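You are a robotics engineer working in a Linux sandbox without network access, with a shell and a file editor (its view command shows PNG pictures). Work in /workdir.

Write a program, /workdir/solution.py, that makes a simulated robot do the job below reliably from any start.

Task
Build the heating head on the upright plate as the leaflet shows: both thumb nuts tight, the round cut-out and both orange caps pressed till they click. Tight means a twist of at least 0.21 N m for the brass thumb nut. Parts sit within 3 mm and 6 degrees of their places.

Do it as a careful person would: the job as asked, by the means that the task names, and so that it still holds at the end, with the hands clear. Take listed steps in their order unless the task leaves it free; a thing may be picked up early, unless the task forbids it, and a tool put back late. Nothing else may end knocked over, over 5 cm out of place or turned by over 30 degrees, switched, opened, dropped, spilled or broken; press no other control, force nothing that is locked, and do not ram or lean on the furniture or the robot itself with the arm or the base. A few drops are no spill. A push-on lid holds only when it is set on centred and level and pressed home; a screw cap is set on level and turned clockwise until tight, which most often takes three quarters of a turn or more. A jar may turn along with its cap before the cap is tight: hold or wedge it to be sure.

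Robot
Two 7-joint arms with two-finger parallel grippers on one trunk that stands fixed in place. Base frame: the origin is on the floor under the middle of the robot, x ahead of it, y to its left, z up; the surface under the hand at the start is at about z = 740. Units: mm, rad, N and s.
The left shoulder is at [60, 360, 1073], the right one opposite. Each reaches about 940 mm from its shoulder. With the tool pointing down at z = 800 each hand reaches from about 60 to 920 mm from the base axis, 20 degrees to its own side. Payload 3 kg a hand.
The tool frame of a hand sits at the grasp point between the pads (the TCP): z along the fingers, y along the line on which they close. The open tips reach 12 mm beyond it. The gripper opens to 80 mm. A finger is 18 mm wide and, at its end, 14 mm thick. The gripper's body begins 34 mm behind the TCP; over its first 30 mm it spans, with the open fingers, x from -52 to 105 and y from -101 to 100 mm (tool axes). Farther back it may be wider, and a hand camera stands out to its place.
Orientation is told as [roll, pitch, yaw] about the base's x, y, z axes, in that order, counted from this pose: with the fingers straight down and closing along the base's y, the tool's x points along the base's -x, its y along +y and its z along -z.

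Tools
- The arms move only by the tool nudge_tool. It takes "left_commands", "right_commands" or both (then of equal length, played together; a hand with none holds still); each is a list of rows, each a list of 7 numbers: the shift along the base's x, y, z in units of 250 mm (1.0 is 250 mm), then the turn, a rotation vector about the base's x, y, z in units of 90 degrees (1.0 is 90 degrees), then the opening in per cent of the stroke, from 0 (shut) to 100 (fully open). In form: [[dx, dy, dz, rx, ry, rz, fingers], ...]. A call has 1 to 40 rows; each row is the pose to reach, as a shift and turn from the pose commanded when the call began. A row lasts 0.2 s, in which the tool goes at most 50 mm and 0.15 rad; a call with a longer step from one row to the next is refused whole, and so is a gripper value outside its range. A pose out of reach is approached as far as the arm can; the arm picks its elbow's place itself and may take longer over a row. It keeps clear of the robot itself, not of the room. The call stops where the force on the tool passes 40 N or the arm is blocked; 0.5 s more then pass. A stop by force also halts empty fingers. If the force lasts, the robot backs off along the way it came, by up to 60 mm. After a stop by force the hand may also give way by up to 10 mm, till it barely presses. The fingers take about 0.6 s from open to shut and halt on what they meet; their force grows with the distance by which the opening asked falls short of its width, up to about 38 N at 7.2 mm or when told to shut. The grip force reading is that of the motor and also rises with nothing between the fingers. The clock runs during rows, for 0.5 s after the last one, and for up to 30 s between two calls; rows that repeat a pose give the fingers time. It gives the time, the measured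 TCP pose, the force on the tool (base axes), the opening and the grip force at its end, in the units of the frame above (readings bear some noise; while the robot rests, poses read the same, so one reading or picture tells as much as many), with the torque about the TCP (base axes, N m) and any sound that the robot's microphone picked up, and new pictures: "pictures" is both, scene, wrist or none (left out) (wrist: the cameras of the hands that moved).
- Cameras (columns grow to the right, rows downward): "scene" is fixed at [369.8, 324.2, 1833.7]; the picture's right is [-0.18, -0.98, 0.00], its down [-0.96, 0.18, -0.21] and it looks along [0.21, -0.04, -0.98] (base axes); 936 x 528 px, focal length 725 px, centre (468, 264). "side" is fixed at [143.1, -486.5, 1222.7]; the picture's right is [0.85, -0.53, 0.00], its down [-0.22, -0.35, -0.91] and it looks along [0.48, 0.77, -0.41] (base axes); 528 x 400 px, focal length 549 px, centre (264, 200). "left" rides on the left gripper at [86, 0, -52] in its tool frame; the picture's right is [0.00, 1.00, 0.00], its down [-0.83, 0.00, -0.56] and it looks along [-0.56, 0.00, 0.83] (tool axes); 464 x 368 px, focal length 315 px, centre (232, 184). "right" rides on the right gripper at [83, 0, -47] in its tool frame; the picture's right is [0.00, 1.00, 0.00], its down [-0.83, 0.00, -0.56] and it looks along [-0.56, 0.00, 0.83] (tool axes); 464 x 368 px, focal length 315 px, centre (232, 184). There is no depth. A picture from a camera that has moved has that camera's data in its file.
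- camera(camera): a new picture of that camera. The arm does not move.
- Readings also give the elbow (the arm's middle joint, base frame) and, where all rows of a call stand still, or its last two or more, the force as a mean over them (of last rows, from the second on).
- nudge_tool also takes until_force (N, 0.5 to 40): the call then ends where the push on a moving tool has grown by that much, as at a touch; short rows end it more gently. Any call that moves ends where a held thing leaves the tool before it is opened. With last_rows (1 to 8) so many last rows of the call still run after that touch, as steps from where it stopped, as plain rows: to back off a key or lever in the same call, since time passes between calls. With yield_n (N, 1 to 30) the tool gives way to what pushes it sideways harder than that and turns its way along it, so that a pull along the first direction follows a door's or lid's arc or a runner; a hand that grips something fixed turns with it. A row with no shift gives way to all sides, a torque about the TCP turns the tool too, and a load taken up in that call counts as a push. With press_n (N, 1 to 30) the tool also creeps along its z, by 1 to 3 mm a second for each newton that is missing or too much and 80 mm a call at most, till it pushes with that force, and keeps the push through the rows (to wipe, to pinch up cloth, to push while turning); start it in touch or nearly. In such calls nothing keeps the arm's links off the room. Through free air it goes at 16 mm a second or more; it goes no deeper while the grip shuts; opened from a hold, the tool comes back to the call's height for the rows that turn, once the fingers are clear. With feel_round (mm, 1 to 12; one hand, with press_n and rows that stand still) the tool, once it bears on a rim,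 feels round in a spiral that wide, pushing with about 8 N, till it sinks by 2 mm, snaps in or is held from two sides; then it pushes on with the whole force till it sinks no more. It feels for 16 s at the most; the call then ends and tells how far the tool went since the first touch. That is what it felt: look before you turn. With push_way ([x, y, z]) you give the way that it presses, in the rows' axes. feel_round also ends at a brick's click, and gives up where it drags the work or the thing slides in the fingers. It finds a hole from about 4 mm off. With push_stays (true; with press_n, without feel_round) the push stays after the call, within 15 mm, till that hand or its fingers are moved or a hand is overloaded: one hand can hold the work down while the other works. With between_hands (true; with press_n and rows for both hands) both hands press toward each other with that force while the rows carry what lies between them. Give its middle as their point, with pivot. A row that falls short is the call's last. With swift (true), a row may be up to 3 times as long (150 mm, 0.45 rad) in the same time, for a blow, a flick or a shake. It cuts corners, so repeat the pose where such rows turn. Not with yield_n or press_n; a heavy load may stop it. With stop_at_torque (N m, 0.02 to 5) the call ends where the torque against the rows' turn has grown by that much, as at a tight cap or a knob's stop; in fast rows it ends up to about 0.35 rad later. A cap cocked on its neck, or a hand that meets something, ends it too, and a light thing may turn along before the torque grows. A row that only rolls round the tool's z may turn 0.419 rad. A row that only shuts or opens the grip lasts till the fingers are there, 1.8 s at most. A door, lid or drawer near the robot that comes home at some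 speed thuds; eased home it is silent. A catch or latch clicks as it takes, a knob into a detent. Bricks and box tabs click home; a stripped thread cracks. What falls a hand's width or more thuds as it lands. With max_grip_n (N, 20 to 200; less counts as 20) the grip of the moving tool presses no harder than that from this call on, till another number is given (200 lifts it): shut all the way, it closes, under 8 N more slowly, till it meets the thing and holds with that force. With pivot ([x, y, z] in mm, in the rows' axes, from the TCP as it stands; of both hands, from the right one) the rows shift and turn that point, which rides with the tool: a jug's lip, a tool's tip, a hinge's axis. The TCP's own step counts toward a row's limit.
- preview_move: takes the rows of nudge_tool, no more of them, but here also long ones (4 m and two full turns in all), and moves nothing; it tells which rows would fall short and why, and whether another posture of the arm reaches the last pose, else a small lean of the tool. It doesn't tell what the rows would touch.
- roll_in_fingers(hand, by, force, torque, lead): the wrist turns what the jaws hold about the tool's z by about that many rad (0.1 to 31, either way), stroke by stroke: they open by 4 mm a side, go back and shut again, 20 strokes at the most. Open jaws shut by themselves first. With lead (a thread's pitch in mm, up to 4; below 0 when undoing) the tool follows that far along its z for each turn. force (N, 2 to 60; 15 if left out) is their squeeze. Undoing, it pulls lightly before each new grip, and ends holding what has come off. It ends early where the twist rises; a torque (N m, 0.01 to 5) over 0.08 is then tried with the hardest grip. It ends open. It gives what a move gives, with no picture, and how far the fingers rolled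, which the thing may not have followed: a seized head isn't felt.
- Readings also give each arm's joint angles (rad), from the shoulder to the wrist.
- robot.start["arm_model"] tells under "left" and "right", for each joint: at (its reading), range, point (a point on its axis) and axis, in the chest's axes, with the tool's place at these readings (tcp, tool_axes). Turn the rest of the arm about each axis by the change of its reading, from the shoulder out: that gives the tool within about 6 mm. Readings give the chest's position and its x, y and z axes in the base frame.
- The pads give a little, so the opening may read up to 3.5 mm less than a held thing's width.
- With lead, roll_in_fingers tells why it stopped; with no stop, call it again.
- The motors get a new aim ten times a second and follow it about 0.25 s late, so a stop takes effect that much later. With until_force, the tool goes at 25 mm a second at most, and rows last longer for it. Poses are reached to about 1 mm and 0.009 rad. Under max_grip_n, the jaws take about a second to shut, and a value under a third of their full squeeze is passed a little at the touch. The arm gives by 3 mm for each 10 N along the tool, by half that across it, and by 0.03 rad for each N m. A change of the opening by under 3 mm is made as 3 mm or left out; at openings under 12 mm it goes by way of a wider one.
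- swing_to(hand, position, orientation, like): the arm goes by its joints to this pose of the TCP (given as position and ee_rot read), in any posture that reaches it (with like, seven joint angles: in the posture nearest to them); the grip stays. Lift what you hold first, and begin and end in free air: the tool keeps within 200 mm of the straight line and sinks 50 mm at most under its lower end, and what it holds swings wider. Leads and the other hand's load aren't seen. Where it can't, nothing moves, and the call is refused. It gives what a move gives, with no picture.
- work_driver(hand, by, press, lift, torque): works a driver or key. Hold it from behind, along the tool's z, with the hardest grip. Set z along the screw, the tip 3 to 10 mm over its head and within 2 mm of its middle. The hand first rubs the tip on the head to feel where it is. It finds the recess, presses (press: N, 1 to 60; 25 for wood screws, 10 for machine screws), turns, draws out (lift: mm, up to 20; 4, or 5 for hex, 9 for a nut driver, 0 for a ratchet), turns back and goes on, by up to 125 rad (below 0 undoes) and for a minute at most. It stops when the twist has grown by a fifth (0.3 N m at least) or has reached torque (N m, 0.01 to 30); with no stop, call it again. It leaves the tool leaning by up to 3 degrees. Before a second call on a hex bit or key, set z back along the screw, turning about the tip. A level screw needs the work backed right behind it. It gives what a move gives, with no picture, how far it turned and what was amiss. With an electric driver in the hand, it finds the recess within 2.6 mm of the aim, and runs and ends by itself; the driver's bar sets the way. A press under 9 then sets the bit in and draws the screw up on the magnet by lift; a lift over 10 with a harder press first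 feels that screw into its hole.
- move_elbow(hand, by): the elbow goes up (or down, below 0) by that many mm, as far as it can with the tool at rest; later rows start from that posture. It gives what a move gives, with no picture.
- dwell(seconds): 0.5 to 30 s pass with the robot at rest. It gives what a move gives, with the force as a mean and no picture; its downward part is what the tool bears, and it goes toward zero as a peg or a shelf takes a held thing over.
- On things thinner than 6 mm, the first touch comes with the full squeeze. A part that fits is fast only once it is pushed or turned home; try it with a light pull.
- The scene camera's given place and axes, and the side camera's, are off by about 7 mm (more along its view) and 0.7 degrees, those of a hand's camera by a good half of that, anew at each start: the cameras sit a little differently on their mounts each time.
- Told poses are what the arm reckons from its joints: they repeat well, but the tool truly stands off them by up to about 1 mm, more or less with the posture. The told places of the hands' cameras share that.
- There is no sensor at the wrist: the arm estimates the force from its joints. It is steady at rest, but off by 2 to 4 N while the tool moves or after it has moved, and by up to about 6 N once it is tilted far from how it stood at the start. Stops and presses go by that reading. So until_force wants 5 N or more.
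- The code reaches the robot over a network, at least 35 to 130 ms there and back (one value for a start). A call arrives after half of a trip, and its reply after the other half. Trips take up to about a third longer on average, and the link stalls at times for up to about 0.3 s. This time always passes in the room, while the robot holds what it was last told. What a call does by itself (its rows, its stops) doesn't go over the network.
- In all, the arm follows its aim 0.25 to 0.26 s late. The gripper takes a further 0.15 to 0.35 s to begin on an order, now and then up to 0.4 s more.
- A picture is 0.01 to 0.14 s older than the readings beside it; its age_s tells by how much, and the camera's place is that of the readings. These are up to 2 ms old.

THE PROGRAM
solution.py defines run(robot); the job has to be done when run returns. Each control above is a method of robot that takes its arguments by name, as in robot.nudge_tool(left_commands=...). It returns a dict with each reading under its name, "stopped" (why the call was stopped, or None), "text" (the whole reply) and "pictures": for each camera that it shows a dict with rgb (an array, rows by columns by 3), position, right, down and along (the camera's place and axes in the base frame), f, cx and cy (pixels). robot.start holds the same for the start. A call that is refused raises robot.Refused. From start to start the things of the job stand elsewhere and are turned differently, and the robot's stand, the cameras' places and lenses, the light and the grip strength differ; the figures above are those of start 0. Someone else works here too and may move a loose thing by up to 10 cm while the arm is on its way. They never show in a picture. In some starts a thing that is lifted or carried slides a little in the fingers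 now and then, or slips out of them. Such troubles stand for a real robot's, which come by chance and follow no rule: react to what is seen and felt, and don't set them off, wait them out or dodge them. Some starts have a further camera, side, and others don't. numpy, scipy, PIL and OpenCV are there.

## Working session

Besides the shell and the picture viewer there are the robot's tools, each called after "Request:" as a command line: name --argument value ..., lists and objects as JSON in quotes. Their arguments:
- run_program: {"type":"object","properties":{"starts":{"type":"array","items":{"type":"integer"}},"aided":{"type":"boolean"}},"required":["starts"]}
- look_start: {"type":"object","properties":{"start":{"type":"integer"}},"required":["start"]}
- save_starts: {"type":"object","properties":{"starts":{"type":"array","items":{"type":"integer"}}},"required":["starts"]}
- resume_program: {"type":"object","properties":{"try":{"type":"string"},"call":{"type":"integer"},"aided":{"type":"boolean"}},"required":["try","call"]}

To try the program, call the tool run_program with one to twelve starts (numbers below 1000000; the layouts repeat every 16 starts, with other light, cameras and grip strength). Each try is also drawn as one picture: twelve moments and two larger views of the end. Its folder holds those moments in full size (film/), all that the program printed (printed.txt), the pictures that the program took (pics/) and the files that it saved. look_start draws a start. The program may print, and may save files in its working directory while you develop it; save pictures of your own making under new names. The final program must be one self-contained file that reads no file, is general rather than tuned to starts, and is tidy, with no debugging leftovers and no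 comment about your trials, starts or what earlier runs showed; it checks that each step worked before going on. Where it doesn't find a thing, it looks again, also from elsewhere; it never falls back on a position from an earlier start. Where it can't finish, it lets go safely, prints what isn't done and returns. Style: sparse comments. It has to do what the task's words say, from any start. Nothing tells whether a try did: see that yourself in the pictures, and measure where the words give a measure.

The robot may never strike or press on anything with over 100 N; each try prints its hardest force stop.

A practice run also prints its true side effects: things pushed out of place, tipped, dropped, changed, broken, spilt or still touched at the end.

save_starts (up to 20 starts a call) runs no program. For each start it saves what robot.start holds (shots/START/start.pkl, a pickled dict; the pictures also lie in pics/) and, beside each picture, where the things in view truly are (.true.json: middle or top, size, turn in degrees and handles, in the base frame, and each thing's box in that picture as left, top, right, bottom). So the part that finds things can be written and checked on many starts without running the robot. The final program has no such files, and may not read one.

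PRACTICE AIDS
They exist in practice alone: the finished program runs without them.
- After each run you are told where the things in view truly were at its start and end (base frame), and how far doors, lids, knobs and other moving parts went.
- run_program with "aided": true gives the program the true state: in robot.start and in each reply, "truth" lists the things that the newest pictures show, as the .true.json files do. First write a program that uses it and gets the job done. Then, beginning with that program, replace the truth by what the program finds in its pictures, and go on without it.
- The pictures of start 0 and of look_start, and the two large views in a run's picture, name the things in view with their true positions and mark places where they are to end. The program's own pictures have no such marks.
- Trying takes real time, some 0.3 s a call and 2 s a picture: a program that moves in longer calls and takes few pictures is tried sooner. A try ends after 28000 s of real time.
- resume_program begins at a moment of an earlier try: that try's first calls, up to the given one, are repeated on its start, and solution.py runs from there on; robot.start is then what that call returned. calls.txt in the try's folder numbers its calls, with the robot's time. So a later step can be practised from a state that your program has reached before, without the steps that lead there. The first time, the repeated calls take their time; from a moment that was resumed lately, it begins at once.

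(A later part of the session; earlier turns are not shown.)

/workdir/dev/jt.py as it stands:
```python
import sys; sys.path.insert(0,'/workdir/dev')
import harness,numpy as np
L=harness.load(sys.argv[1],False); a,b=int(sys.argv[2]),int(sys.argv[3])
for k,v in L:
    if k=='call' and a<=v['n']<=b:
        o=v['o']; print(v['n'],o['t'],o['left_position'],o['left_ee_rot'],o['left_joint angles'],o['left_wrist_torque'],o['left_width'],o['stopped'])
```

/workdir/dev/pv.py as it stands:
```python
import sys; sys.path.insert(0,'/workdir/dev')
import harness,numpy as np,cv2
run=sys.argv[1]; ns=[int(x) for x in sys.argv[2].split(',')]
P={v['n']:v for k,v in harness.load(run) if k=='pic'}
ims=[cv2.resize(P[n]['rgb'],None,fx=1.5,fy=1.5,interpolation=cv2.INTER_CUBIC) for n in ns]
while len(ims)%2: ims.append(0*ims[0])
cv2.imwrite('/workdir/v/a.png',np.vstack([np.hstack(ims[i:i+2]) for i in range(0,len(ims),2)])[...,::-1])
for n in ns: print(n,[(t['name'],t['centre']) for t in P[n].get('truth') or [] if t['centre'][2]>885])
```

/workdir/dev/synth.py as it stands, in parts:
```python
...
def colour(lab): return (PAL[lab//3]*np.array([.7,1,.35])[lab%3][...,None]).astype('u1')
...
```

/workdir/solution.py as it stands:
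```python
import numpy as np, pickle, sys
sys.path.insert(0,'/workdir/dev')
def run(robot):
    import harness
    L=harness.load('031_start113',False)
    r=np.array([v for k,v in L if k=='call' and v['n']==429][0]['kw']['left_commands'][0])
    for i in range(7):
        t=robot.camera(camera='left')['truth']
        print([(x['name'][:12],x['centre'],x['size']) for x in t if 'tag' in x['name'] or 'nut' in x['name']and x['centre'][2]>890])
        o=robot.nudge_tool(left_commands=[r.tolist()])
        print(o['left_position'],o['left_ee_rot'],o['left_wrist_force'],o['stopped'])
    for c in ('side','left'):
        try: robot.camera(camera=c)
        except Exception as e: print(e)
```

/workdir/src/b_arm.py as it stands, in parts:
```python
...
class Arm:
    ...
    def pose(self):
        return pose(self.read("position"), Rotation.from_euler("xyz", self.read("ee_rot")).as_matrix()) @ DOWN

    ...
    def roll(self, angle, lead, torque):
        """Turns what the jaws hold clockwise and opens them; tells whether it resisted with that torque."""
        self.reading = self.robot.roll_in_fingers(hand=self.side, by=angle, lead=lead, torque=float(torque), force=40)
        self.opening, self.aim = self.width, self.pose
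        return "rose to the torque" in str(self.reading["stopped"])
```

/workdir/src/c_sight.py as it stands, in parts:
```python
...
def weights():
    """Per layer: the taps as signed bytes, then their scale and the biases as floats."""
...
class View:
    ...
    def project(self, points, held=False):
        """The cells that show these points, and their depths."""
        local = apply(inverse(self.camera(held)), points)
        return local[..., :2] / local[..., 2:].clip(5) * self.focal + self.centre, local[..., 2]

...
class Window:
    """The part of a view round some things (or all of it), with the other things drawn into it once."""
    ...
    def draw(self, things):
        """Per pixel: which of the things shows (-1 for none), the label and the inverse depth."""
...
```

```bash
cd /workdir; sed -n 245,335p src/a_shapes.py; cat src/e_scene.py; cat dev/t7.py
```

```text
    + lathe("sensor", [(0, 30), (6.7, 30.01), (6.7, 41.7), (5.7, 42.5), (0, 42.51)], count=6)
    + lathe("sensor", [(3.9, 42.5), (3.9, 45.3), (3.3, 46), (0, 46)], (0, 1, 2)),
    "bead": sleeve("bead", 7.5, 13, 3.4, 0.7),
    "spacer": sleeve("spacer", 8, 18, 4.4, 0.7),
    "washer": sleeve("washer", 7.9, 1.8, 3.4, 0.2),
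    "nut": lathe("nut", [(0, 0), (3.7, 0), (7, 0), (7, 5), (13.3, 5), (14, 5.7), (14, 14.3), (13.3, 15),
                         (3.7, 15), (0, 15)], (0, 8)),
    "cutout": lathe("cutout", [(0, 0), (7.2, 0), (8, 0.8), (8, 6), (8, 16.1), (7.3, 16.8), (2.5, 16.8), (2.5, 19.8),
                               (0, 19.81)], (0, 1, 2)),
    "bush": lathe("bush", [(0, 0), (3, 0), (4.5, 0), (4.5, 8), (7.5, 8), (7.5, 18.3), (6.8, 19), (3.4, 19),
                           (0, 19)], (0, 7)),
    "cap": lathe("cap", [(0, 0), (3.2, 0), (6.5, 0), (6.5, 14), (4.7, 16), (0, 16)], (0,)),
    "shield": prism(rectangle(26.5, 74), 10, 12, "shield") + openings("shield", four_holes(3.5, 5.4), 10, 12)
    + join([prism(rectangle(1, 74) + (x, 0), 0, 10, "shield", SIDE) for x in (-25.5, 25.5)]),
    "pad": prism(rectangle(22, 72, 3), 0, 10, "pad") + openings("pad", four_holes(3.5, 5.4), 0, 10),
    "flange": prism(rectangle(25, 74, 6), 0, 10, "flange") + openings("flange", four_holes(3.5, 5.4), 0, 10)
    + openings("flange", [(0, 8.4)], -np.inf, 10)
    + join([prism(rectangle(21, 1) + (0, y), 10, 13, "flange", SIDE) for y in (-66.5, -45.5, 45.5, 66.5)]),
}
MESHES["stand"] = MESHES["holder"] + MESHES["plate"].at(shift(z=PLATE_HEIGHT))


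def finger_mesh():
    """The finger on the +y side of the tool frame, with the jaws shut."""
    outline = rectangle(8.4, 8) + (0, -2.3)
    end = prism(outline, 0.2, 9.6, "rubber", SIDE) + prism(outline, 9.6, 14, "background", SIDE)
    knee, root = rectangle(8.4, 3.65) + (0, 11.85), rectangle(10.5, 5) + (0, 22.7)
    return end.at(turn(X, -90 * DEG)) + band(loop(root, -26), loop(knee, -5.7), "background", SIDE)


FINGER = finger_mesh()


def fingers(width):
    one = FINGER.at(shift(y=width / 2))
    return one + one.at(turn(Z, np.pi))


class Thing:
    """A shape at a pose in the base frame or, while it is held, in the tool frame."""

    def __init__(self, name, frame, held=False, shape=None):
        self.name, self.pose, self.held, self.shape = name, frame, held, shape or MESHES[name]
        self.score, self.shunned, self.place = 0.0, [], np.eye(4)
        self.gripped, self.firm = 0.0, False

    @property
    def mesh(self):
        return self.shape.at(self.pose)

    @property
    def centre(self):
        return apply(self.pose, self.shape.corners.mean(0))

    def move(self, twist):
        """Shifts it by the first three numbers and turns it about its centre by the last three."""
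        self.pose = pose(self.centre + twist[:3], spin(twist[3:])) @ pose(-self.centre) @ self.pose


def expand(counts):
    """For runs of the given lengths: each item's run and its place in that run."""
    owner = np.repeat(np.arange(len(counts)), counts)
    return owner, np.arange(len(owner)) - (np.cumsum(counts) - counts)[owner]


def rasterize(triangles, focal, centre, size):
    """Per pixel, the number of the nearest triangle (-1 for none) and its inverse depth."""
    width, height = size
    u, v, w = (triangles @ np.array([[focal, 0, 0], [0, focal, 0], [*centre, 1]])).T
    ahead, rows = w.min(0) > 1, v / np.maximum(w, 1)
    top = np.where(ahead, np.ceil(rows.min(0)), 0).clip(0, height)
    bottom = np.where(ahead, np.floor(rows.max(0)), height).clip(-1, height - 1)
    ids = np.flatnonzero((bottom >= top) & (w.max(0) > 1) & (u.max(0) >= 0) & ((u - width * w).min(0) < 0))
    u, v, w = u[:, ids], v[:, ids], w[:, ids]
    i, j = [2, 0, 1], [1, 2, 0]
    a, b, c = v[i] * w[j] - w[i] * v[j], w[i] * u[j] - u[i] * w[j], u[i] * v[j] - v[i] * u[j]
    volume = (c * w).sum(0)
    owner, row = expand(np.where(volume > 1e-3, bottom[ids] - top[ids] + 1, 0).astype(int))
    y = top[ids][owner] + row
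    slope, offset = np.where(a == 0, 1e-12, a)[:, owner], b[:, owner] * y + c[:, owner]
    cut = -offset / slope
    left = np.ceil(np.where(slope > 0, cut, 0).max(0) - 1e-6).clip(0, width)
    right = np.floor(np.where(slope < 0, cut, width).min(0) + 1e-6).clip(-1, width - 1)
    step = slope.sum(0) / volume[owner] * 2.0 ** 30
    first = step * left + offset.sum(0) / volume[owner] * 2.0 ** 30
    span, column = expand((right - left + 1).clip(0).astype(int))
    keys = (first[span] + step[span] * column).astype(np.int64) << 20 | (ids[owner] + 1)[span]
    buffer = np.zeros(width * height, np.int64)
    np.maximum.at(buffer, (y * width + left).astype(int)[span] + column, keys)
    buffer = buffer.reshape(height, width)
    return (buffer & 0xFFFFF) - 1, (buffer >> 20) / 2.0 ** 30


# ---------------------------------------------------------------- finding things

FIXTURES, LARGE = ("leaflet", "stand", "rack", "board"), ("shield", "pad", "flange", "element")
SCORE = attrgetter("score")
SHOWS_AS = {"stand": "plate", "rack": "wood", "board": "wood", "element": "tube"}
STANDING, LYING, FREE = (15, 15, 0.3, 0.01, 0.01, 1), (15, 15, 0.6, 0.06, 0.06, 1), (15, 15, 6, 0.6, 0.6, 1)


def postures(name):
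    """The ways a thing may rest: its turn, how deep it sits in a hole, and the spread of that pose."""
    def round_about(tilt, count, sink=0.0, spread=STANDING, span=2 * np.pi):
        return [(turn(Z, span * i / count) @ tilt, sink, spread) for i in range(count)]

    level, side, over = np.eye(4), turn(Y, 90 * DEG), turn(X, np.pi)
    if name == "leaflet":
        return round_about(turn(Z, -np.pi / 3), 5, span=2.6)
    if name in FIXTURES:
        return round_about(level, 12)
    if name in ("shield", "pad", "flange"):
        return round_about(level, 6, span=np.pi) + round_about(over, 6 * (name != "pad"), span=np.pi)
    if name == "element":
        return round_about(level, 6, 30, LYING, np.pi) + round_about(side, 12, spread=LYING)
    if name == "tag":
        return round_about(level, 10) + [p for tilt in (over, turn(Y, 0.7), turn(Y, -0.7), turn(X, 0.9), turn(X, -0.9))
                                         for p in round_about(tilt, 10, spread=FREE)]
    if name == "washer":
        return round_about(level, 1) + round_about(turn(Y, 0.8), 6, spread=FREE)
    if name in EITHER_WAY_UP:
        return round_about(level, 1) + round_about(side, 4, spread=LYING, span=np.pi)
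    sunk = {"bush": 8, "link": 20, "sensor": 28}
    return (round_about(level, 1) + round_about(over, 1) + round_about(side, 8, spread=LYING)
            + round_about(level, int(name in sunk), sunk.get(name), LYING))


class Search:
    """Looks in some views for what the known things leave unexplained."""

    def __init__(self, views, known):
        self.views, self.known, self.ground = views, list(known), Terrain(known)
        self.windows = [Window(view, (), self.known, detail=1) for view in views]
        self.random = np.random.default_rng(0)

    def add(self, *things):
        self.known += things
        self.ground = Terrain(self.known)
        for window in self.windows:
            shown = list(filter(window.overlaps, things))
            if shown:
                window.backdrop = -1, *window.draw(shown)[1:]

    def unexplained(self, window, name):
        number = CLASSES.index(SHOWS_AS.get(name, name))
        taken = cv2.dilate(KIN[number][window.backdrop[1] // 3].astype(np.uint8), np.ones((3, 3), np.uint8))
        seen = window.resemblance(number) * (1 - taken)
        return cv2.dilate(seen, np.ones((3, 3))) if name == "element" else seen

    def seeds(self, name, maps):
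        """Places on the ground where a patch of that thing shows, the plainest first."""
        size, found = np.ptp(MESHES[name].corners, axis=0), []
        for window, seen in zip(self.windows, maps):
            count, patches, stats, middles = cv2.connectedComponentsWithStats((seen > 0.45).astype(np.uint8))
            camera, mass = window.view.camera(), ndimage.sum(seen ** 2, patches, range(count))
            for number in np.flatnonzero(stats[1:, cv2.CC_STAT_AREA] > 4) + 1:
                depths = np.arange(40, 700, 2.0)
                ray = apply(camera, np.outer(depths, [*(middles[number] - window.view.centre) / window.view.focal, 1]))
                hits = np.flatnonzero(ray[:, 2] < self.ground.heights(ray) + min(size[2] / 2, 16 if size[0] < 80 else 99))
                if len(hits):
                    share = mass[number] * (depths[hits[0]] / window.view.focal) ** 2 / (size[0] * size[1])
                    found.append((min(share, 1) * mass[number] / stats[number, cv2.CC_STAT_AREA], ray[hits[0]]))
        return [point for worth, point in sorted(found, key=lambda f: -f[0]) if worth > 0.04]

    def support(self, name, maps, poses):
        """How much of a thing at each of these poses falls on what looks like it."""
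        points, classes = MESHES[name].samples
        points = points[KIN[CLASSES.index(SHOWS_AS.get(name, name))][classes]]
        points, total = points @ poses[..., :3, :3].swapaxes(-1, -2) + poses[..., None, :3, 3], 0.0
        for window, seen in zip(self.windows, maps):
            inside, cells, depths = window.place(points)
            total += ((seen[cells] - 0.5) * inside * (window.backdrop[2][cells] * (depths - 3) < 1)).mean(-1)
        return total

    def guesses(self, name, maps, seed):
        """Rough poses near a seed, one for each likely posture, with their spreads."""
        shape, options = MESHES[name], postures(name)
        middle, reach = shape.corners.mean(0), shape.radius
        floor = TABLE if name in FIXTURES else float(self.ground.heights(seed))
        turns = np.array([tilt @ pose(-middle) for tilt, _, _ in options])
        state = np.array([(*seed[:2], floor - sink - apply(frame, shape.triangles)[..., 2].min(), 0)
                          for frame, (_, sink, _) in zip(turns, options)])
        rounds = 5 + int(np.sqrt(reach))
        for scale in np.geomspace(1, 0.08, rounds):
            noise = self.random.normal(size=(len(state), 24, 4)) * (0.4 * reach + 3, 0.4 * reach + 3, 0, 0.3) * scale
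            noise[:, 0] = 0
            tries = state[:, None] + noise
            poses = np.tile(np.eye(4), (*tries.shape[:2], 1, 1))
            poses[..., :3, 3] = tries[..., :3]
            poses[..., :3, :3] = Rotation.from_euler("z", tries[..., 3].ravel()).as_matrix().reshape(-1, 24, 3, 3)
            poses = poses @ turns[:, None]
            scores = self.support(name, maps, poses)
            best = np.arange(len(state)), scores.argmax(1)
            state = tries[best]
        scores, poses = scores[best], poses[best]
        order = np.argsort(-scores)[:11 if reach < 30 else 4]
        return [(Thing(name, poses[i]), options[i][2]) for i in order if scores[i] > max(0.05, 0.3 * scores.max())]

    def resolve(self, guesses, most=4):
        """Fits the guesses to the views that show most of them, and gives the one that agrees best."""
        first = guesses[0][0]
        windows = windows_on([thing for thing, _ in guesses], self.views, self.known, detail=2)
        windows = sorted(windows, key=lambda window: -agreement(first, [window])[1])[:most]
        coarse = (6, 4, 3) if first.name in FIXTURES else (3,)
        for thing, spread in guesses:
            fit([thing], windows, spread, (*coarse, 2, 1.5, 1.2))
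            thing.score = agreement(thing, windows)[0] - 0.04 * (spread == FREE)
        best = max((thing for thing, _ in guesses), key=SCORE)
        other = Thing(first.name, best.pose)
        if first.name in FIXTURES:
            other.move([0, 0, 0, 0, 0, np.pi * (first.name != "leaflet")])
        else:
            fit([other], windows, FREE, (2, 2, 1.5, 1.2, 1.2))
        other.score = agreement(other, windows)[0] - 0.04 * (first.name not in FIXTURES)
        return max(best, other, key=SCORE)

    def find(self, name, count=1):
        """Up to that many things of one kind, the best first."""
        maps, tried, found = [self.unexplained(window, name) for window in self.windows], [], []
        for seed in self.seeds(name, maps):
            if len(tried) > 2 * count + 8 or sum(thing.score > 0.7 for thing in distinct(found)) >= count:
                break
            if all(norm((seed - point)[:2]) > 0.8 * MESHES[name].radius + 3 for point in tried):
                tried.append(seed)
                guesses = self.guesses(name, maps, seed)
                if guesses:
                    found.append(self.resolve(guesses))
                    tried += [found[-1].centre] * (found[-1].score > 0.5)
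        margin = -150 if name == "leaflet" else -20
        return distinct(thing for thing in found if thing.score > 0.33 and on_worktop(thing.centre, margin))[:count]

    def find_parts(self):
        """All parts that show. The large ones come first, since small ones may lie on them."""
        parts = []
        for names in (LARGE, [name for name in HOLDS if name not in LARGE]):
            found = distinct(thing for name in names for thing in self.find(name, 1 + (name not in LARGE)))
            self.add(*found)
            parts += found
        return parts

    def clutter(self, earlier=None):
        """The heights of whatever else stands about: carved out of the views, or out of an earlier map."""
        places = np.moveaxis(np.indices(CELLS // 5), 0, -1) * 5.0 + CORNER + 2
        solid = Terrain([thing for thing in self.known if thing.name in HOLDS]).heights(places, 5) <= TABLE
        heights = np.full(CELLS // 5, TABLE, np.float32)
        maps = [(cv2.dilate(window.likelihood(np.arange(len(CLASSES)) > 1), np.ones((2, 2))),
                 ndimage.maximum_filter(window.backdrop[2], 3)) for window in self.windows]
        for level in TABLE + np.cumsum(np.geomspace(3, 35, 22)):
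            solid &= True if earlier is None else earlier > level
            points = np.column_stack([places[solid], np.full(solid.sum(), level)])
            odd, bare = np.zeros((2, len(points)))
            for window, (seen, drawn) in zip(self.windows, maps):
                inside, cells, depths = window.place(points)
                odd += inside & (drawn[cells] == 0) & (seen[cells] > 0.5)
                bare += inside & (drawn[cells] * depths < 1) & (seen[cells] < 0.3)
            solid[solid] = odd >= np.maximum(3 * bare, 2 if earlier is None else 0)
            heights[solid] = level + 3
        return heights


def distinct(things):
    """The best one of each group of things that claim the same room."""
    kept = []
    for thing in sorted(things, key=SCORE, reverse=True):
        if not any(coincide(thing, other) for other in kept):
            kept.append(thing)
    return kept


def coincide(a, b):
    """Whether the middle of one thing lies in the box of the other."""
    return any((np.abs(apply(inverse(one.pose), other.centre) - one.shape.corners.mean(0))
                < np.ptp(one.shape.corners, axis=0) / 2 + 2).all() for one, other in ((a, b), (b, a)))
from pv import *
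st=pickle.load(open('/workdir/shots/0/start.pkl','rb'))
KN=Kinematics(st['arm_model']['left'],pose(st['chest position'],np.transpose(st['chest axes'])))
ORDER=[('element',0,-61),('link',37,-22),('sensor',-37,-30),('bead',19,3),('bead',-19,3),('spacer',56,0),('spacer',-56,0),('shield',0,8),('pad',0,20),('flange',0,30),('tag',56,40),('washer',-56,40),
 ('nut',56,42),('nut',-56,42),('cutout',0,36),('bush',19,32),('bush',-19,32),('cap',19,52),('cap',-19,52)]
def ypr(T): return np.round(Rotation.from_matrix(T[:3,:3]@DOWN[:3,:3]).as_euler('ZXY',degrees=True)[[0,2,1]]).astype(int)
def scene(s):
    K,_=pickle.load(open(f'/workdir/data/scene_{s}.pk','rb')); return [Thing(n,p) for n,p in K]
if __name__=='__main__':
  for s in eval(sys.argv[1]):
    K=scene(s); P=[t for t in K if t.name=='stand'][0].pose@shift(z=PLATE_HEIGHT); done=[]; out=[]; t0=time.process_time()
    for n,y,z in ORDER:
        c=[t for t in K if t.name==n and t not in done]
        if not c: continue
        t=c[0]; te=Terrain([o for o in K if o is not t]); g=plan_grasp(t,te,KN)
        if not g:
            d=plan_drag(t,te,KN); out.append(f'{n}:NONE{np.round(t.centre).astype(int)}'+(f'drag{ypr(d[0])}{(d[-1]-d[0])[:2,3].round()}' if d is not None else ''))
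        else:
            H=inverse(g.tool)@t.pose; p=righting_pitch(n,H)/DEG
            if g.cost>(11 if n in('cap','cutout') else 3): out.append(f'{n}:{g.cost:.1f}{ypr(g.tool)}sw{SWIVELS[np.argmin([strain(g.tool[None],te,KN,x)[0] for x in SWIVELS])]}'+(f'rp{p:.0f}' if g.firm else 'loose'))
        t.pose=P@shift(0,y,z); done.append(t)
    print(s,f'{time.process_time()-t0:.0f}s',' '.join(out),flush=True)
```

```bash
cd /workdir/dev; (timeout 500 python3 t7.py "range(16,32)" > /tmp/t7.log 2>&1 &) ; timeout 500 python3 fake.py 28 2>&1 | tail -3; cat /tmp/t7.log | cut -c1-260
```

```text
END calls 787 t 1492.7000000000019 cpu 210 
placed 19 of 19 worst 0.24249545168494818 [] mem 265
Traceback (most recent call last):
  File "/workdir/dev/t7.py", line 1, in <module>
    from pv import *
  File "/workdir/dev/pv.py", line 3, in <module>
    run=sys.argv[1]; ns=[int(x) for x in sys.argv[2].split(',')]
                                         ~~~~~~~~^^^
IndexError: list index out of range
```

```bash
cd /workdir/dev; mv pv.py pics.py; ls -la __pycache__ | grep pv; ls -a .. | head -20; grep -n "pv\b" *.py | cut -c1-220; grep -rl "def overlay" /tmp/bash_jobs* /tmp/*.py /workdir --include=* 2>/dev/null | head
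```

```text
.
..
.config
data
dev
lib0.py
mont.py
pics
runs
shots
solution.py
src
start0
v
dims.py:55:    pv=[p for n,p in V.items() if n.startswith('plate')]
dims.py:59:    fit(f,dict(x=655.1,y=300.5,z=852.5,yaw=0,t=11,l=69,well=37,r1=3.6,r2=4.1,sw=4.3,sl=24,st=56,sh=48,sr=2.9,dz=-13,dr=6.5),pv,H,'plate')
joblab.py:3:import pv,rv,synth
joblab.py:8:def short(x): return [k for k,v in pv.NAMES.items() if x['name'].endswith(v)][0]
joblab.py:117:            v,K,U,odd,weak=R.scene(n); print(n,len(U),odd,[d(t) for t in weak]); lab=labels(v,K,U,odd,weak); cols.append(np.vstack([pv.overlay(v,K,1),paint(lab)[::2,::2]]))
lab_survey.py:1:from pv import *
reallab.py:2:from pv import *
rv.py:3:import pv
rv.py:11:    T=pv.toolof(p['last']); m=Camera(p,T); m.pose=st['mount']; m.gains=st['gains']; v=View(p,T,p['last']['left_width'],m); v.rgb=p['rgb']; v.n=n; v.truth=p.get('truth')
rv.py:21:            s=int(sys.argv[4]) if len(sys.argv)>4 else 2; cols.append(np.vstack([pv.crop(v,K,t,300,s,seg=g) for g in(0,1)]))
rv.py:22:        else: cols.append(np.vstack([pv.overlay(v,K,1,seg=g) for g in(0,1)]))
t3.py:1:from pv import *
t4.py:1:from pv import *
t5.py:1:from pv import *
t6.py:1:from pv import *
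t7.py:1:from pv import *
t9.py:1:from pv import *
topmap.py:1:from pv import *
/workdir/dev/ovl.py
```

```bash
cd /workdir/dev; cat ../src/c_sight.py; grep -n "^def colour" -A6 synth.py; head -12 fake.py | cut -c1-200
```

```text
# ---------------------------------------------------------------- pictures

LAYERS = {"stem": (9, 12, 24), "e1": (9, 24, 24), "dn2": (1, 96, 32), "e2": (9, 32, 32), "dn3": (1, 128, 40),
          "e3": (9, 40, 40), "dn4": (1, 160, 40), "e4": (9, 40, 40), "f4": (9, 40, 40), "up3": (1, 40, 40),
          "d3": (9, 40, 40), "up2": (1, 40, 32), "d2": (9, 32, 32), "up1": (1, 32, 24), "d1": (9, 24, 32),
          "head": (1, 32, 25)}
LOOK_ALIKES = (("spacer", "washer", "cutout", "bush", "rod"), ("shield", "plate"), ("pad", "wood"),
               ("nut", "tag", "sensor"), ("tube", "flange"))
KIN = np.array([[a == b or any(a in group and b in group for group in LOOK_ALIKES) for b in CLASSES]
                for a in CLASSES])


@cache
def weights():
    """Per layer: the taps as signed bytes, then their scale and the biases as floats."""
    stream, layers = io.BytesIO(lzma.decompress(base64.b85decode("".join(WEIGHTS.split())))), {}
    for name, shape in LAYERS.items():
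        taps = np.frombuffer(stream.read(np.prod(shape)), np.int8).reshape(shape)
        scale, bias = np.frombuffer(stream.read(4 * shape[2]), "<f2").astype(np.float32).reshape(2, -1)
        layers[name] = taps * scale, bias
    return layers


def segment(rgb):
    """For each cell of 2 x 2 pixels, how likely each class and each kind of surface is."""
    def layer(name, x):
        taps, bias = weights()[name]
        if len(taps) == 1:
            return x @ taps[0] + bias
        height, width, padded = *x.shape[:2], np.pad(x, ((1, 1), (1, 1), (0, 0)))
        return sum((padded[i // 3:, i % 3:][:height, :width] @ tap for i, tap in enumerate(taps)), bias)

    def residual(name, x):
        return (layer(name, x) + x).clip(0)

    def down(name, x):
        return layer(name, np.dstack([x[::2, ::2], x[::2, 1::2], x[1::2, ::2], x[1::2, 1::2]])).clip(0)

    def up(name, x):
        return layer(name, x).repeat(2, 0).repeat(2, 1)

    height, width = rgb.shape[:2]
    rgb = np.pad(rgb, ((0, -height % 16), (0, -width % 16), (0, 0)), "edge")
    colours = np.log((rgb + 30.0) / (170, 160, 145)) @ np.transpose([(1, 1, 1), (6, -6, 0), (3, 3, -6)])
    first = residual("e1", down("stem", colours.astype(np.float32)))
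    second = residual("e2", down("dn2", first))
    third = residual("e3", down("dn3", second))
    x = residual("f4", residual("e4", down("dn4", third)))
    x = residual("d2", up("up2", residual("d3", up("up3", x) + third)) + second)
    scores = layer("head", layer("d1", up("up1", x) + first).clip(0))[:height // 2, :width // 2]
    return [(softmax(part, -1) * 255 + 0.5).astype(np.uint8) for part in np.split(scores, [len(CLASSES)], -1)]


def sample(image, points):
    """The image's values at these (column, row) points; zero outside of it."""
    return ndimage.map_coordinates(image, np.moveaxis(points[..., ::-1], -1, 0), np.float32, order=1)


class Camera(Thing):
    """The hand camera in the tool frame, with the gains that give the table its usual colour."""

    def __init__(self, picture, tool):
        axes = Rotation.from_matrix(np.transpose([picture[axis] for axis in ("right", "down", "along")]))
        super().__init__("camera", inverse(tool) @ pose(picture["position"], axes.as_matrix()), True,
                         prism(rectangle(1, 1), -1, 1, "background"))
        self.gains = np.ones(3)

    def balance(self, pictures):
        self.gains = (160, 148, 127) / np.median([p["rgb"][::4, ::4] for p in pictures], (0, 1, 2)).clip(20)


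class View:
    """A labelled picture of the hand camera."""

    def __init__(self, picture, tool, width, mount):
        self.classes, self.kinds = segment((picture["rgb"] * mount.gains).clip(0, 255))
        self.focal, self.centre = picture["f"] / 2, np.array([picture["cx"], picture["cy"]]) / 2 - 0.5
        self.size = np.array(self.kinds.shape[1::-1])
        self.tool, self.width, self.mount = tool, width, mount
        self.fingers = Thing("fingers", np.eye(4), True, fingers(width))

    def camera(self, held=False):
        return self.mount.pose if held else self.tool @ self.mount.pose

    def to_camera(self, thing):
        return inverse(self.camera(thing.held)) @ thing.pose

    def project(self, points, held=False):
        """The cells that show these points, and their depths."""
        local = apply(inverse(self.camera(held)), points)
        return local[..., :2] / local[..., 2:].clip(5) * self.focal + self.centre, local[..., 2]

    def bounds(self, things, margin=0.0):
        corners = [apply(thing.pose, thing.shape.corners) for thing in things]
        cells = np.vstack([self.project(c, thing.held)[0] for c, thing in zip(corners, things)])
        return np.floor(cells.min(0) - margin).clip(0, self.size), np.ceil(cells.max(0) + margin).clip(0, self.size)


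class Window:
    """The part of a view round some things (or all of it), with the other things drawn into it once."""

    def __init__(self, view, things, others, margin=10.0, detail=3):
        low, high = view.bounds(things, margin) if things else (np.zeros(2), view.size)
        self.view, self.low, self.cells = view, low, (high - low).astype(int)
        self.scale = int(np.clip(170 / np.sqrt(self.cells.prod() + 1), 1, detail))
        self.region = np.s_[int(low[1]):int(high[1]), int(low[0]):int(high[0])]
        self.maps, self.backdrop = {}, (-1, 0, 0.0)
        if self.cells.min() > 3:
            near = [other for other in [*others, view.fingers] if other not in things and self.overlaps(other)]
            _, labels, nearness = self.draw(near)
            self.backdrop = -1, labels, nearness

    def overlaps(self, thing):
        low, high = self.view.bounds([thing])
        return (np.minimum(high, self.low + self.cells) > np.maximum(low, self.low)).all()

    def place(self, points):
        """Which of these points fall inside, the rows and columns of their cells, and their depths."""
        cells, depths = self.view.project(points)
        inside = ((cells > self.low) & (cells < self.low + self.cells - 1)).all(-1) & (depths > 20)
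        column, row = np.moveaxis(((cells - self.low) * inside[..., None] + 0.5).astype(int), -1, 0)
        return inside, (row, column), depths

    def draw(self, things):
        """Per pixel: which of the things shows (-1 for none), the label and the inverse depth."""
        size = self.cells * self.scale
        if not things:
            return np.full(size[::-1], -1), np.zeros(size[::-1], int), np.zeros(size[::-1])
        mesh = join([thing.shape.at(self.view.to_camera(thing)) for thing in things])
        centre = (self.view.centre - self.low + 0.5) * self.scale - 0.5
        index, nearness = rasterize(mesh.triangles, self.view.focal * self.scale, centre, size)
        owners = np.repeat(np.arange(len(things)), [len(thing.shape.labels) for thing in things])
        front = nearness > self.backdrop[2]
        return [np.where(front, new, old) for new, old in zip((owners[index], mesh.labels[index], nearness),
                                                              self.backdrop)]

    def likelihood(self, members, kind=None):
        """How likely each cell shows one of these classes, and that kind of surface if one is given."""
        key = members.tobytes(), kind
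        if key not in self.maps:
            self.maps[key] = self.view.classes[self.region][..., members].sum(-1, np.float32) / 255
            if kind is not None:
                self.maps[key] *= self.view.kinds[self.region][..., kind] / np.float32(255)
        return self.maps[key]

    def resemblance(self, number):
        return 0.6 * self.likelihood(np.arange(len(CLASSES)) == number) + 0.4 * self.likelihood(KIN[number])

    def outline(self, things):
        """Points on the drawn edges: their things, cells, normals, depths and the labels on either side."""
        owners, labels, nearness = (a.ravel() for a in self.draw(things))
        width, height = self.cells * self.scale
        keys, inner = owners * 100 + labels, np.zeros((height, width), bool)
        inner[3:-4, 3:-4] = True
        pairs = [np.flatnonzero((keys != np.roll(keys, -step)) & inner.ravel()) + [[0], [step]] for step in (1, width)]
        a, b = np.hstack(pairs)
        apart = np.abs(nearness[a] - nearness[b]) > (1 + 3 / (self.view.focal * self.scale * nearness[a] + 1e-9)
                                                     ) * nearness[a] * nearness[b]
        side_a, side_b = labels[a] % 3 == SIDE, labels[b] % 3 == SIDE
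        first = np.where(apart | (side_a == side_b), nearness[a] > nearness[b], side_a) & (nearness[a] > 0)
        a, b = np.where(first, a, b), np.where(first, b, a)
        keep = np.flatnonzero((owners[a] >= 0) & (labels[a] != labels[b]) & (labels[a] > 2))
        keep = keep[::1 + len(keep) // (400 + 100 * len(things))]
        a, b = a[keep], b[keep]
        around = np.array([(i, j) for i in range(-2, 3) for j in range(-2, 3)])
        inside = keys[a[:, None] + around @ (1, width)] == keys[a, None]
        outside = keys[b[:, None] + around @ (1, width)] == keys[b, None]
        pixel_a, pixel_b = np.column_stack([a % width, a // width]), np.column_stack([b % width, b // width])
        normals = (outside * 1.0 - inside) @ (around / (1 + 0.3 * (around ** 2).sum(1))[:, None]) + pixel_b - pixel_a
        normals /= np.linalg.norm(normals, axis=1, keepdims=True) + 1e-9
        cells = ((pixel_a + pixel_b) / 2 + 0.5) / self.scale - 0.5
        return owners[a], cells, normals, 1 / nearness[a], labels[a], labels[b]

    def search(self, cells, normals, inner, outer, reach):
        """How far along each normal the picture has that edge, and how plain it is there."""
        steps = np.linspace(-2 * reach, 2 * reach, 2 * int(2.5 * reach + 1) + 1)
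        points = (cells[:, None] + normals[:, None] * steps[:, None]).clip(0, self.cells - 1)
        drops = np.zeros((len(cells), len(steps) - 1))
        for a, b in set(zip(inner, outer)):
            chosen, members = (inner == a) & (outer == b), KIN[a // 3]
            if a // 3 == b // 3:
                fall, rise = (np.diff(sample(self.likelihood(members, c % 3), points[chosen])) for c in (a, b))
                drops[chosen] = np.minimum(-fall, rise)
            else:
                members = np.arange(len(CLASSES)) == a // 3 if members[b // 3] else members
                drops[chosen] = -np.diff(sample(self.likelihood(members), points[chosen]))
        places = (steps[1:] + steps[:-1]) / 2
        drops = drops.clip(0) * np.exp(-0.5 * (places / reach) ** 2)
        strength = drops.sum(1)
        return drops @ places / (strength + 1e-6), strength.clip(0, 1)

    def overlap(self, thing):
        """In cells: what is seen of the thing as drawn, what is drawn or seen, and what could be seen."""
        owners, labels, _ = self.draw([thing])
        shrink = partial(cv2.resize, dsize=self.cells, interpolation=cv2.INTER_AREA)
        common = either = 0.0
        for number in set(thing.shape.labels // 3) - {0}:
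            drawn = shrink(np.float32((owners == 0) & (labels // 3 == number)))
            taken = shrink(np.float32((owners < 0) & (KIN[number][labels // 3] | (labels % 3 == MARK))))
            seen = self.resemblance(number)
            near = cv2.dilate(drawn, np.ones((9, 9), np.uint8)) * (1 - cv2.dilate(taken, np.ones((3, 3), np.uint8)))
            shared = np.minimum(drawn, seen)
            common, either = common + shared.sum(), either + (drawn + (seen - shared) * near).sum()
        kinds = np.dstack([shrink(np.float32((owners == 0) & (labels % 3 == kind))) for kind in range(3)])
        seen = self.view.kinds[self.region] / 255 * kinds.sum(2, keepdims=True)
        shared = np.minimum(kinds, seen).sum((0, 1))
        return common, either, kinds.sum(), shared, np.maximum(kinds, seen).sum((0, 1))


def windows_on(things, views, others, **options):
    windows = [Window(view, things, others, **options) for view in views]
    return [window for window in windows if window.cells.min() > 3]


def agreement(thing, windows):
    """From 0 to 1, how well the pictures bear out a thing's pose; and how many cells of it they show."""
    if not windows:
        return 0.0, 0.0
    common, either, area, shared, kinds = (np.array(a) for a in zip(*[w.overlap(thing) for w in windows]))
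    weight = 1 / np.sqrt(either + 20)
    shared, kinds = weight @ shared, weight @ kinds
    alike = (shared / (kinds + 1e-6)) @ np.sqrt(kinds) / (np.sqrt(kinds).sum() + 1e-6)
    return float(weight @ common / (weight @ either + 1e-6) * (0.5 + 0.5 * alike)), float(area.sum())


def fit(things, windows, spreads, reaches=(3, 2, 1.5, 1.2), mount_spread=None, play=0.4):
    """Moves the things, and the camera's mount if it has a spread, till their edges match the pictures.

    A spread tells how far a pose may be off, as shifts and turns along its frame's axes;
    `play` is how far the arm may be off its readings from one view to the next.
    """
    movers = [*things, windows[0].view.mount] if windows else []
    spreads = np.vstack([np.broadcast_to(spreads, (len(things), 6)), mount_spread or [1e-6] * 6])
    stiffness, moved = 1 / spreads.ravel() ** 2, np.zeros(spreads.size)
    for reach in reaches if windows else ():
        matrix, vector = np.diag(stiffness), -stiffness * moved
        for window in windows:
            slopes, gaps = edge_equations(things, window, reach)
            whole = slopes.T @ np.column_stack([slopes, gaps])
            by_play = whole[:-3, -4:-1] @ inverse(whole[-3:, -4:-1] + np.eye(3) / play ** 2)
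            whole = whole[:-3] - by_play @ whole[-3:]
            matrix, vector = matrix + whole[:, :-4], vector + whole[:, -1]
        step = np.linalg.solve(matrix, vector).reshape(-1, 6)
        step /= (np.linalg.norm(step[:, 3:], axis=1, keepdims=True) / 0.35).clip(1)
        moved += step.ravel()
        for mover, twist in zip(movers[:len(movers) - (mount_spread is None)], step):
            mover.move(twist)


def edge_equations(things, window, reach):
    """Weighted rows that tie the edges' gaps to moves of the things, of the mount and of the whole view."""
    view = window.view
    owners, cells, normals, depths, inner, outer = window.outline(things)
    gaps, weight = window.search(cells, normals, inner, outer, reach)
    rays = np.column_stack([(cells + window.low - view.centre) / view.focal, np.ones(len(cells))])
    pulls = np.column_stack([normals, -(normals * rays[:, :2]).sum(1)]) * (view.focal / depths)[:, None]
    points, slopes = rays * depths[:, None], np.zeros((len(cells), 6 * len(things) + 9))
    for number, thing in enumerate(things):
        own, camera = owners == number, view.camera(thing.held)
        pull = pulls[own] @ camera[:3, :3].T
        slopes[own, 6 * number:6 * number + 6] = np.hstack([pull, np.cross(apply(camera, points[own]) - thing.centre,
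                                                                           pull)])
        slopes[own, -3:] = 0 if thing.held else pull
        weight[own] *= min(1 / window.scale, 60 / (own.sum() + 1))
    slopes[:, -9:-3] = -np.hstack([pulls @ view.mount.pose[:3, :3].T, np.cross(points, pulls) @ view.mount.pose[:3, :3].T])
    scale = np.sqrt(weight / (1 + (2 * gaps / reach) ** 2)) / 0.5
    return slopes * scale[:, None], gaps * scale
297:def colour(lab): return (PAL[lab//3]*np.array([.7,1,.35])[lab%3][...,None]).astype('u1')
298-if __name__=='__main__':
299-    if sys.argv[1]=='show':
300-        from lib import sheet
301-        r=np.random.default_rng(int(sys.argv[2])); t=time.time(); o=[]
302-        while len(o)<72: o+=sample(r)
303-        print((time.time()-t)/len(o)); sheet([a for a,b in o[:72]],'../v/a.png',cols=12); sheet([colour(b)[::2,::2] for a,b in o[:72]],'../v/b.png',cols=12)
"""kinematic stand-in for the simulator (perfect labels), to test the logic offline: fake.py SCENE [slip names]"""
from devrun import *
ST=pickle.load(open('/workdir/shots/0/start.pkl','rb'))
class Fake:
    class Refused(Exception): pass
    def __init__(s,scene,slips=(),seed=0):
        K,_=pickle.load(open(f'/workdir/data/scene_{scene}.pk','rb')); s.K=[Thing(n,p) for n,p in K]; s.slips=list(slips); s.r=np.random.default_rng(seed)
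        s.kin=Kinematics(ST['arm_model']['left'],pose(ST['chest position'],np.transpose(ST['chest axes'])))
        s.P=[t for t in s.K if t.name=='stand'][0].pose@shift(z=PLATE_HEIGHT); s.start=dict(ST); s.T=Arm(s,'left').pose; s.w=80.; s.held=None; s.t=0; s.turned={}; s.hits=[]
        s.mount=Camera(ST['pictures']['left'],s.T); s.told=s.mount.pose; s.mount.move(np.array([1.5,-2,1,.005,-.008,.004])); J.segment=s.segment; s.carried=0
    def segment(s,rgb): return s.maps.pop(0)
    maps=[]
```

```bash
cd /workdir/dev; cat > pv.py <<'E'
"""overlay helpers"""
from devrun import *
import synth
NAMES=dict(element='element',link='link',sensor='sensor',bead='bead',spacer='spacer',shield='shield',pad='pad',flange='flange',tag='tag',washer='washer',nut='nut',cutout='cut-out',bush='bush',cap='cap',plate='plate',leaflet='leaflet')
def toolof(o): return pose(o['left_position'],Rotation.from_euler('xyz',o['left_ee_rot']).as_matrix())@DOWN
def overlay(v,K,s=1,seg=0):
    w=Window(v,(),(),detail=1); w.scale=2*s; w.backdrop=(-1,0,0.); o,l,near=w.draw([*K,v.fingers]); key=np.where(near>0,o*100+l+1,0)
    if seg:
        up=lambda a:cv2.resize(a,None,fx=2*s,fy=2*s).argmax(-1); im=synth.colour(up(v.classes)*3+up(v.kinds))
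    else: im=cv2.resize(np.ascontiguousarray(v.rgb),None,fx=s,fy=s,interpolation=cv2.INTER_CUBIC)
    e=(key!=np.roll(key,1,0))|(key!=np.roll(key,1,1)); im[e]=(255,255,255) if seg else (0,255,255); return im
def crop(v,K,t,size,s,seg=0):
    im=np.pad(overlay(v,K,s,seg),((size,size),(size,size),(0,0))); x,y=((v.project(t.centre,t.held)[0]+.5).clip(0,v.size)*2*s+size//2).astype(int); return im[y:y+size,x:x+size]
E
cat > bk <<'E'
#!/bin/bash
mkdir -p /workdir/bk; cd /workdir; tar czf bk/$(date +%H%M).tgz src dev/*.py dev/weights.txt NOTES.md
E
chmod +x bk; ./bk
timeout 550 python3 t7.py "range(16,32)" 2>&1 | cut -c1-260; python3 rv.py 031_start112 800,806,871,877 cutout 3
```

```text
16 9s spacer:16.0[-165   20  -14]sw-0.9rp20 pad:11.6[-93   0   0]sw0.0rp-0 cap:11.8[104  30   0]sw0.0rp117 cap:20.4[ -9   0 -22]sw0.0loose
17 8s link:5.7[-165   20    0]sw0.45rp20 tag:3.0[-177    0    0]sw0.0rp0 cutout:11.0[2 0 0]sw0.0rp90
18 8s shield:3.4[-93   0   0]sw0.0rp-0
19 8s shield:9.2[95 10  0]sw0.0rp10 cap:11.3[37 10  0]sw0.0rp100
20 7s cap:11.8[37  0  0]sw0.0rp87
21 8s bead:3.7[23  0  7]sw0.0rp0 cap:11.0[-68   0   0]sw0.0rp-91 cap:15.1[-179  -10    0]sw0.0loose
22 7s flange:4.2[-80  10   0]sw0.0rp10 cap:12.1[5 0 0]sw0.0loose
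23 7s cutout:11.3[-154  -10    0]sw0.0rp88 cap:11.0[62  0  0]sw0.0rp-90
24 12s flange:NONE[804 414 746]drag[30  0 10][   0. -150.] tag:15.7[-157    0  -12]sw0.0loose nut:4.7[-174   40    0]sw0.0rp40 cutout:13.8[ 16 -30 -12]sw0.0loose cap:13.8[ -7   0 -12]sw0.0loose
25 7s spacer:3.9[178 -30   0]sw0.0rp-30 tag:14.7[-166    0  -12]sw0.0loose
26 7s tag:3.6[-178   30    0]sw0.0rp6 cutout:11.0[98  0  0]sw0.0rp100 cap:11.3[-32  10   0]sw0.0rp-80
27 8s shield:8.7[100  10   0]sw0.0rp10 tag:3.5[6 0 0]sw0.0rp-0 cutout:11.0[29  0  0]sw0.0rp-98 cap:11.2[107   0   0]sw0.0rp88
28 8s bead:12.6[-177   50   -7]sw0.0rp50 pad:9.5[100  10   0]sw0.0rp10 cutout:11.0[-117    0    0]sw0.0rp96 cap:11.8[175 -30   0]sw0.0rp-119
29 9s nut:4.5[20  0  7]sw-0.45rp0 cap:11.5[17 20  0]sw0.0rp-72
30 9s shield:13.0[94 20  0]sw0.0rp20 cutout:18.3[22 10  0]sw0.0loose
31 8s cap:11.0[-54   0   0]sw0.0rp-92
800 cutout:0.59[-0.3 -0.   7.4] [0.88, 943.75]
806 cutout:0.37[-0.3 -0.   7.4] [0.84, 943.75]
871 cutout:0.34[-0.5  0.1  6.6] [0.87, 957.25]
877 cutout:0.12[-0.5  0.1  6.6] [0.78, 957.25]
```

View /workdir/v/a.png

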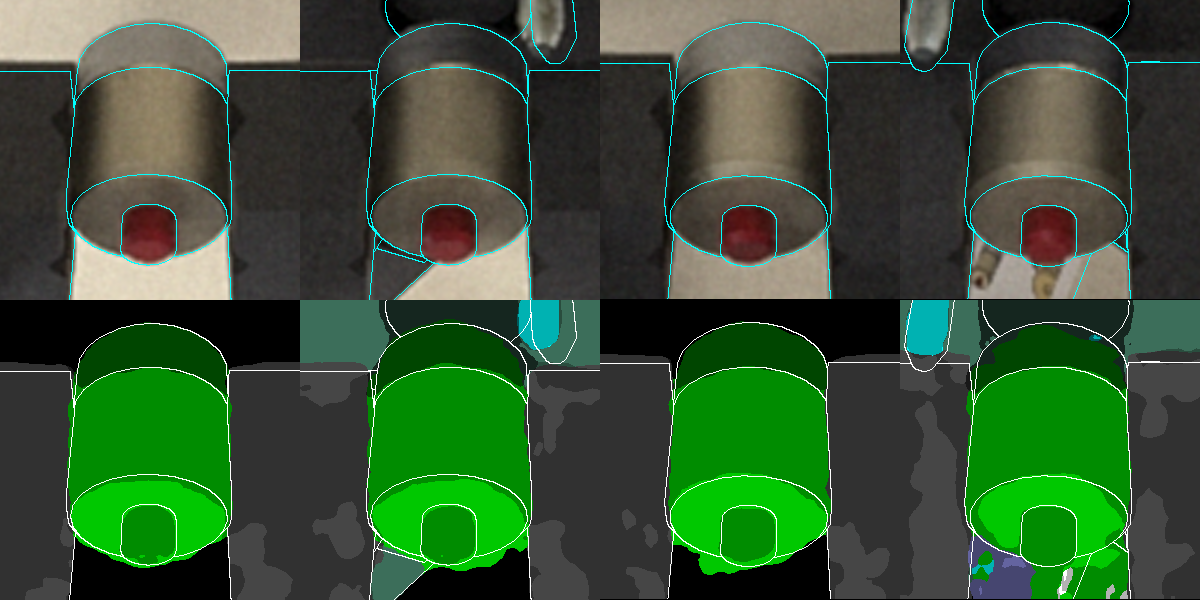

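```bash
cd /workdir/dev; ./mk "teach=False"; cat ../solution.py
```

```text
import sys; sys.path.insert(0,'/workdir/dev')
import devrun
def run(robot): devrun.go(robot,teach=False)
```

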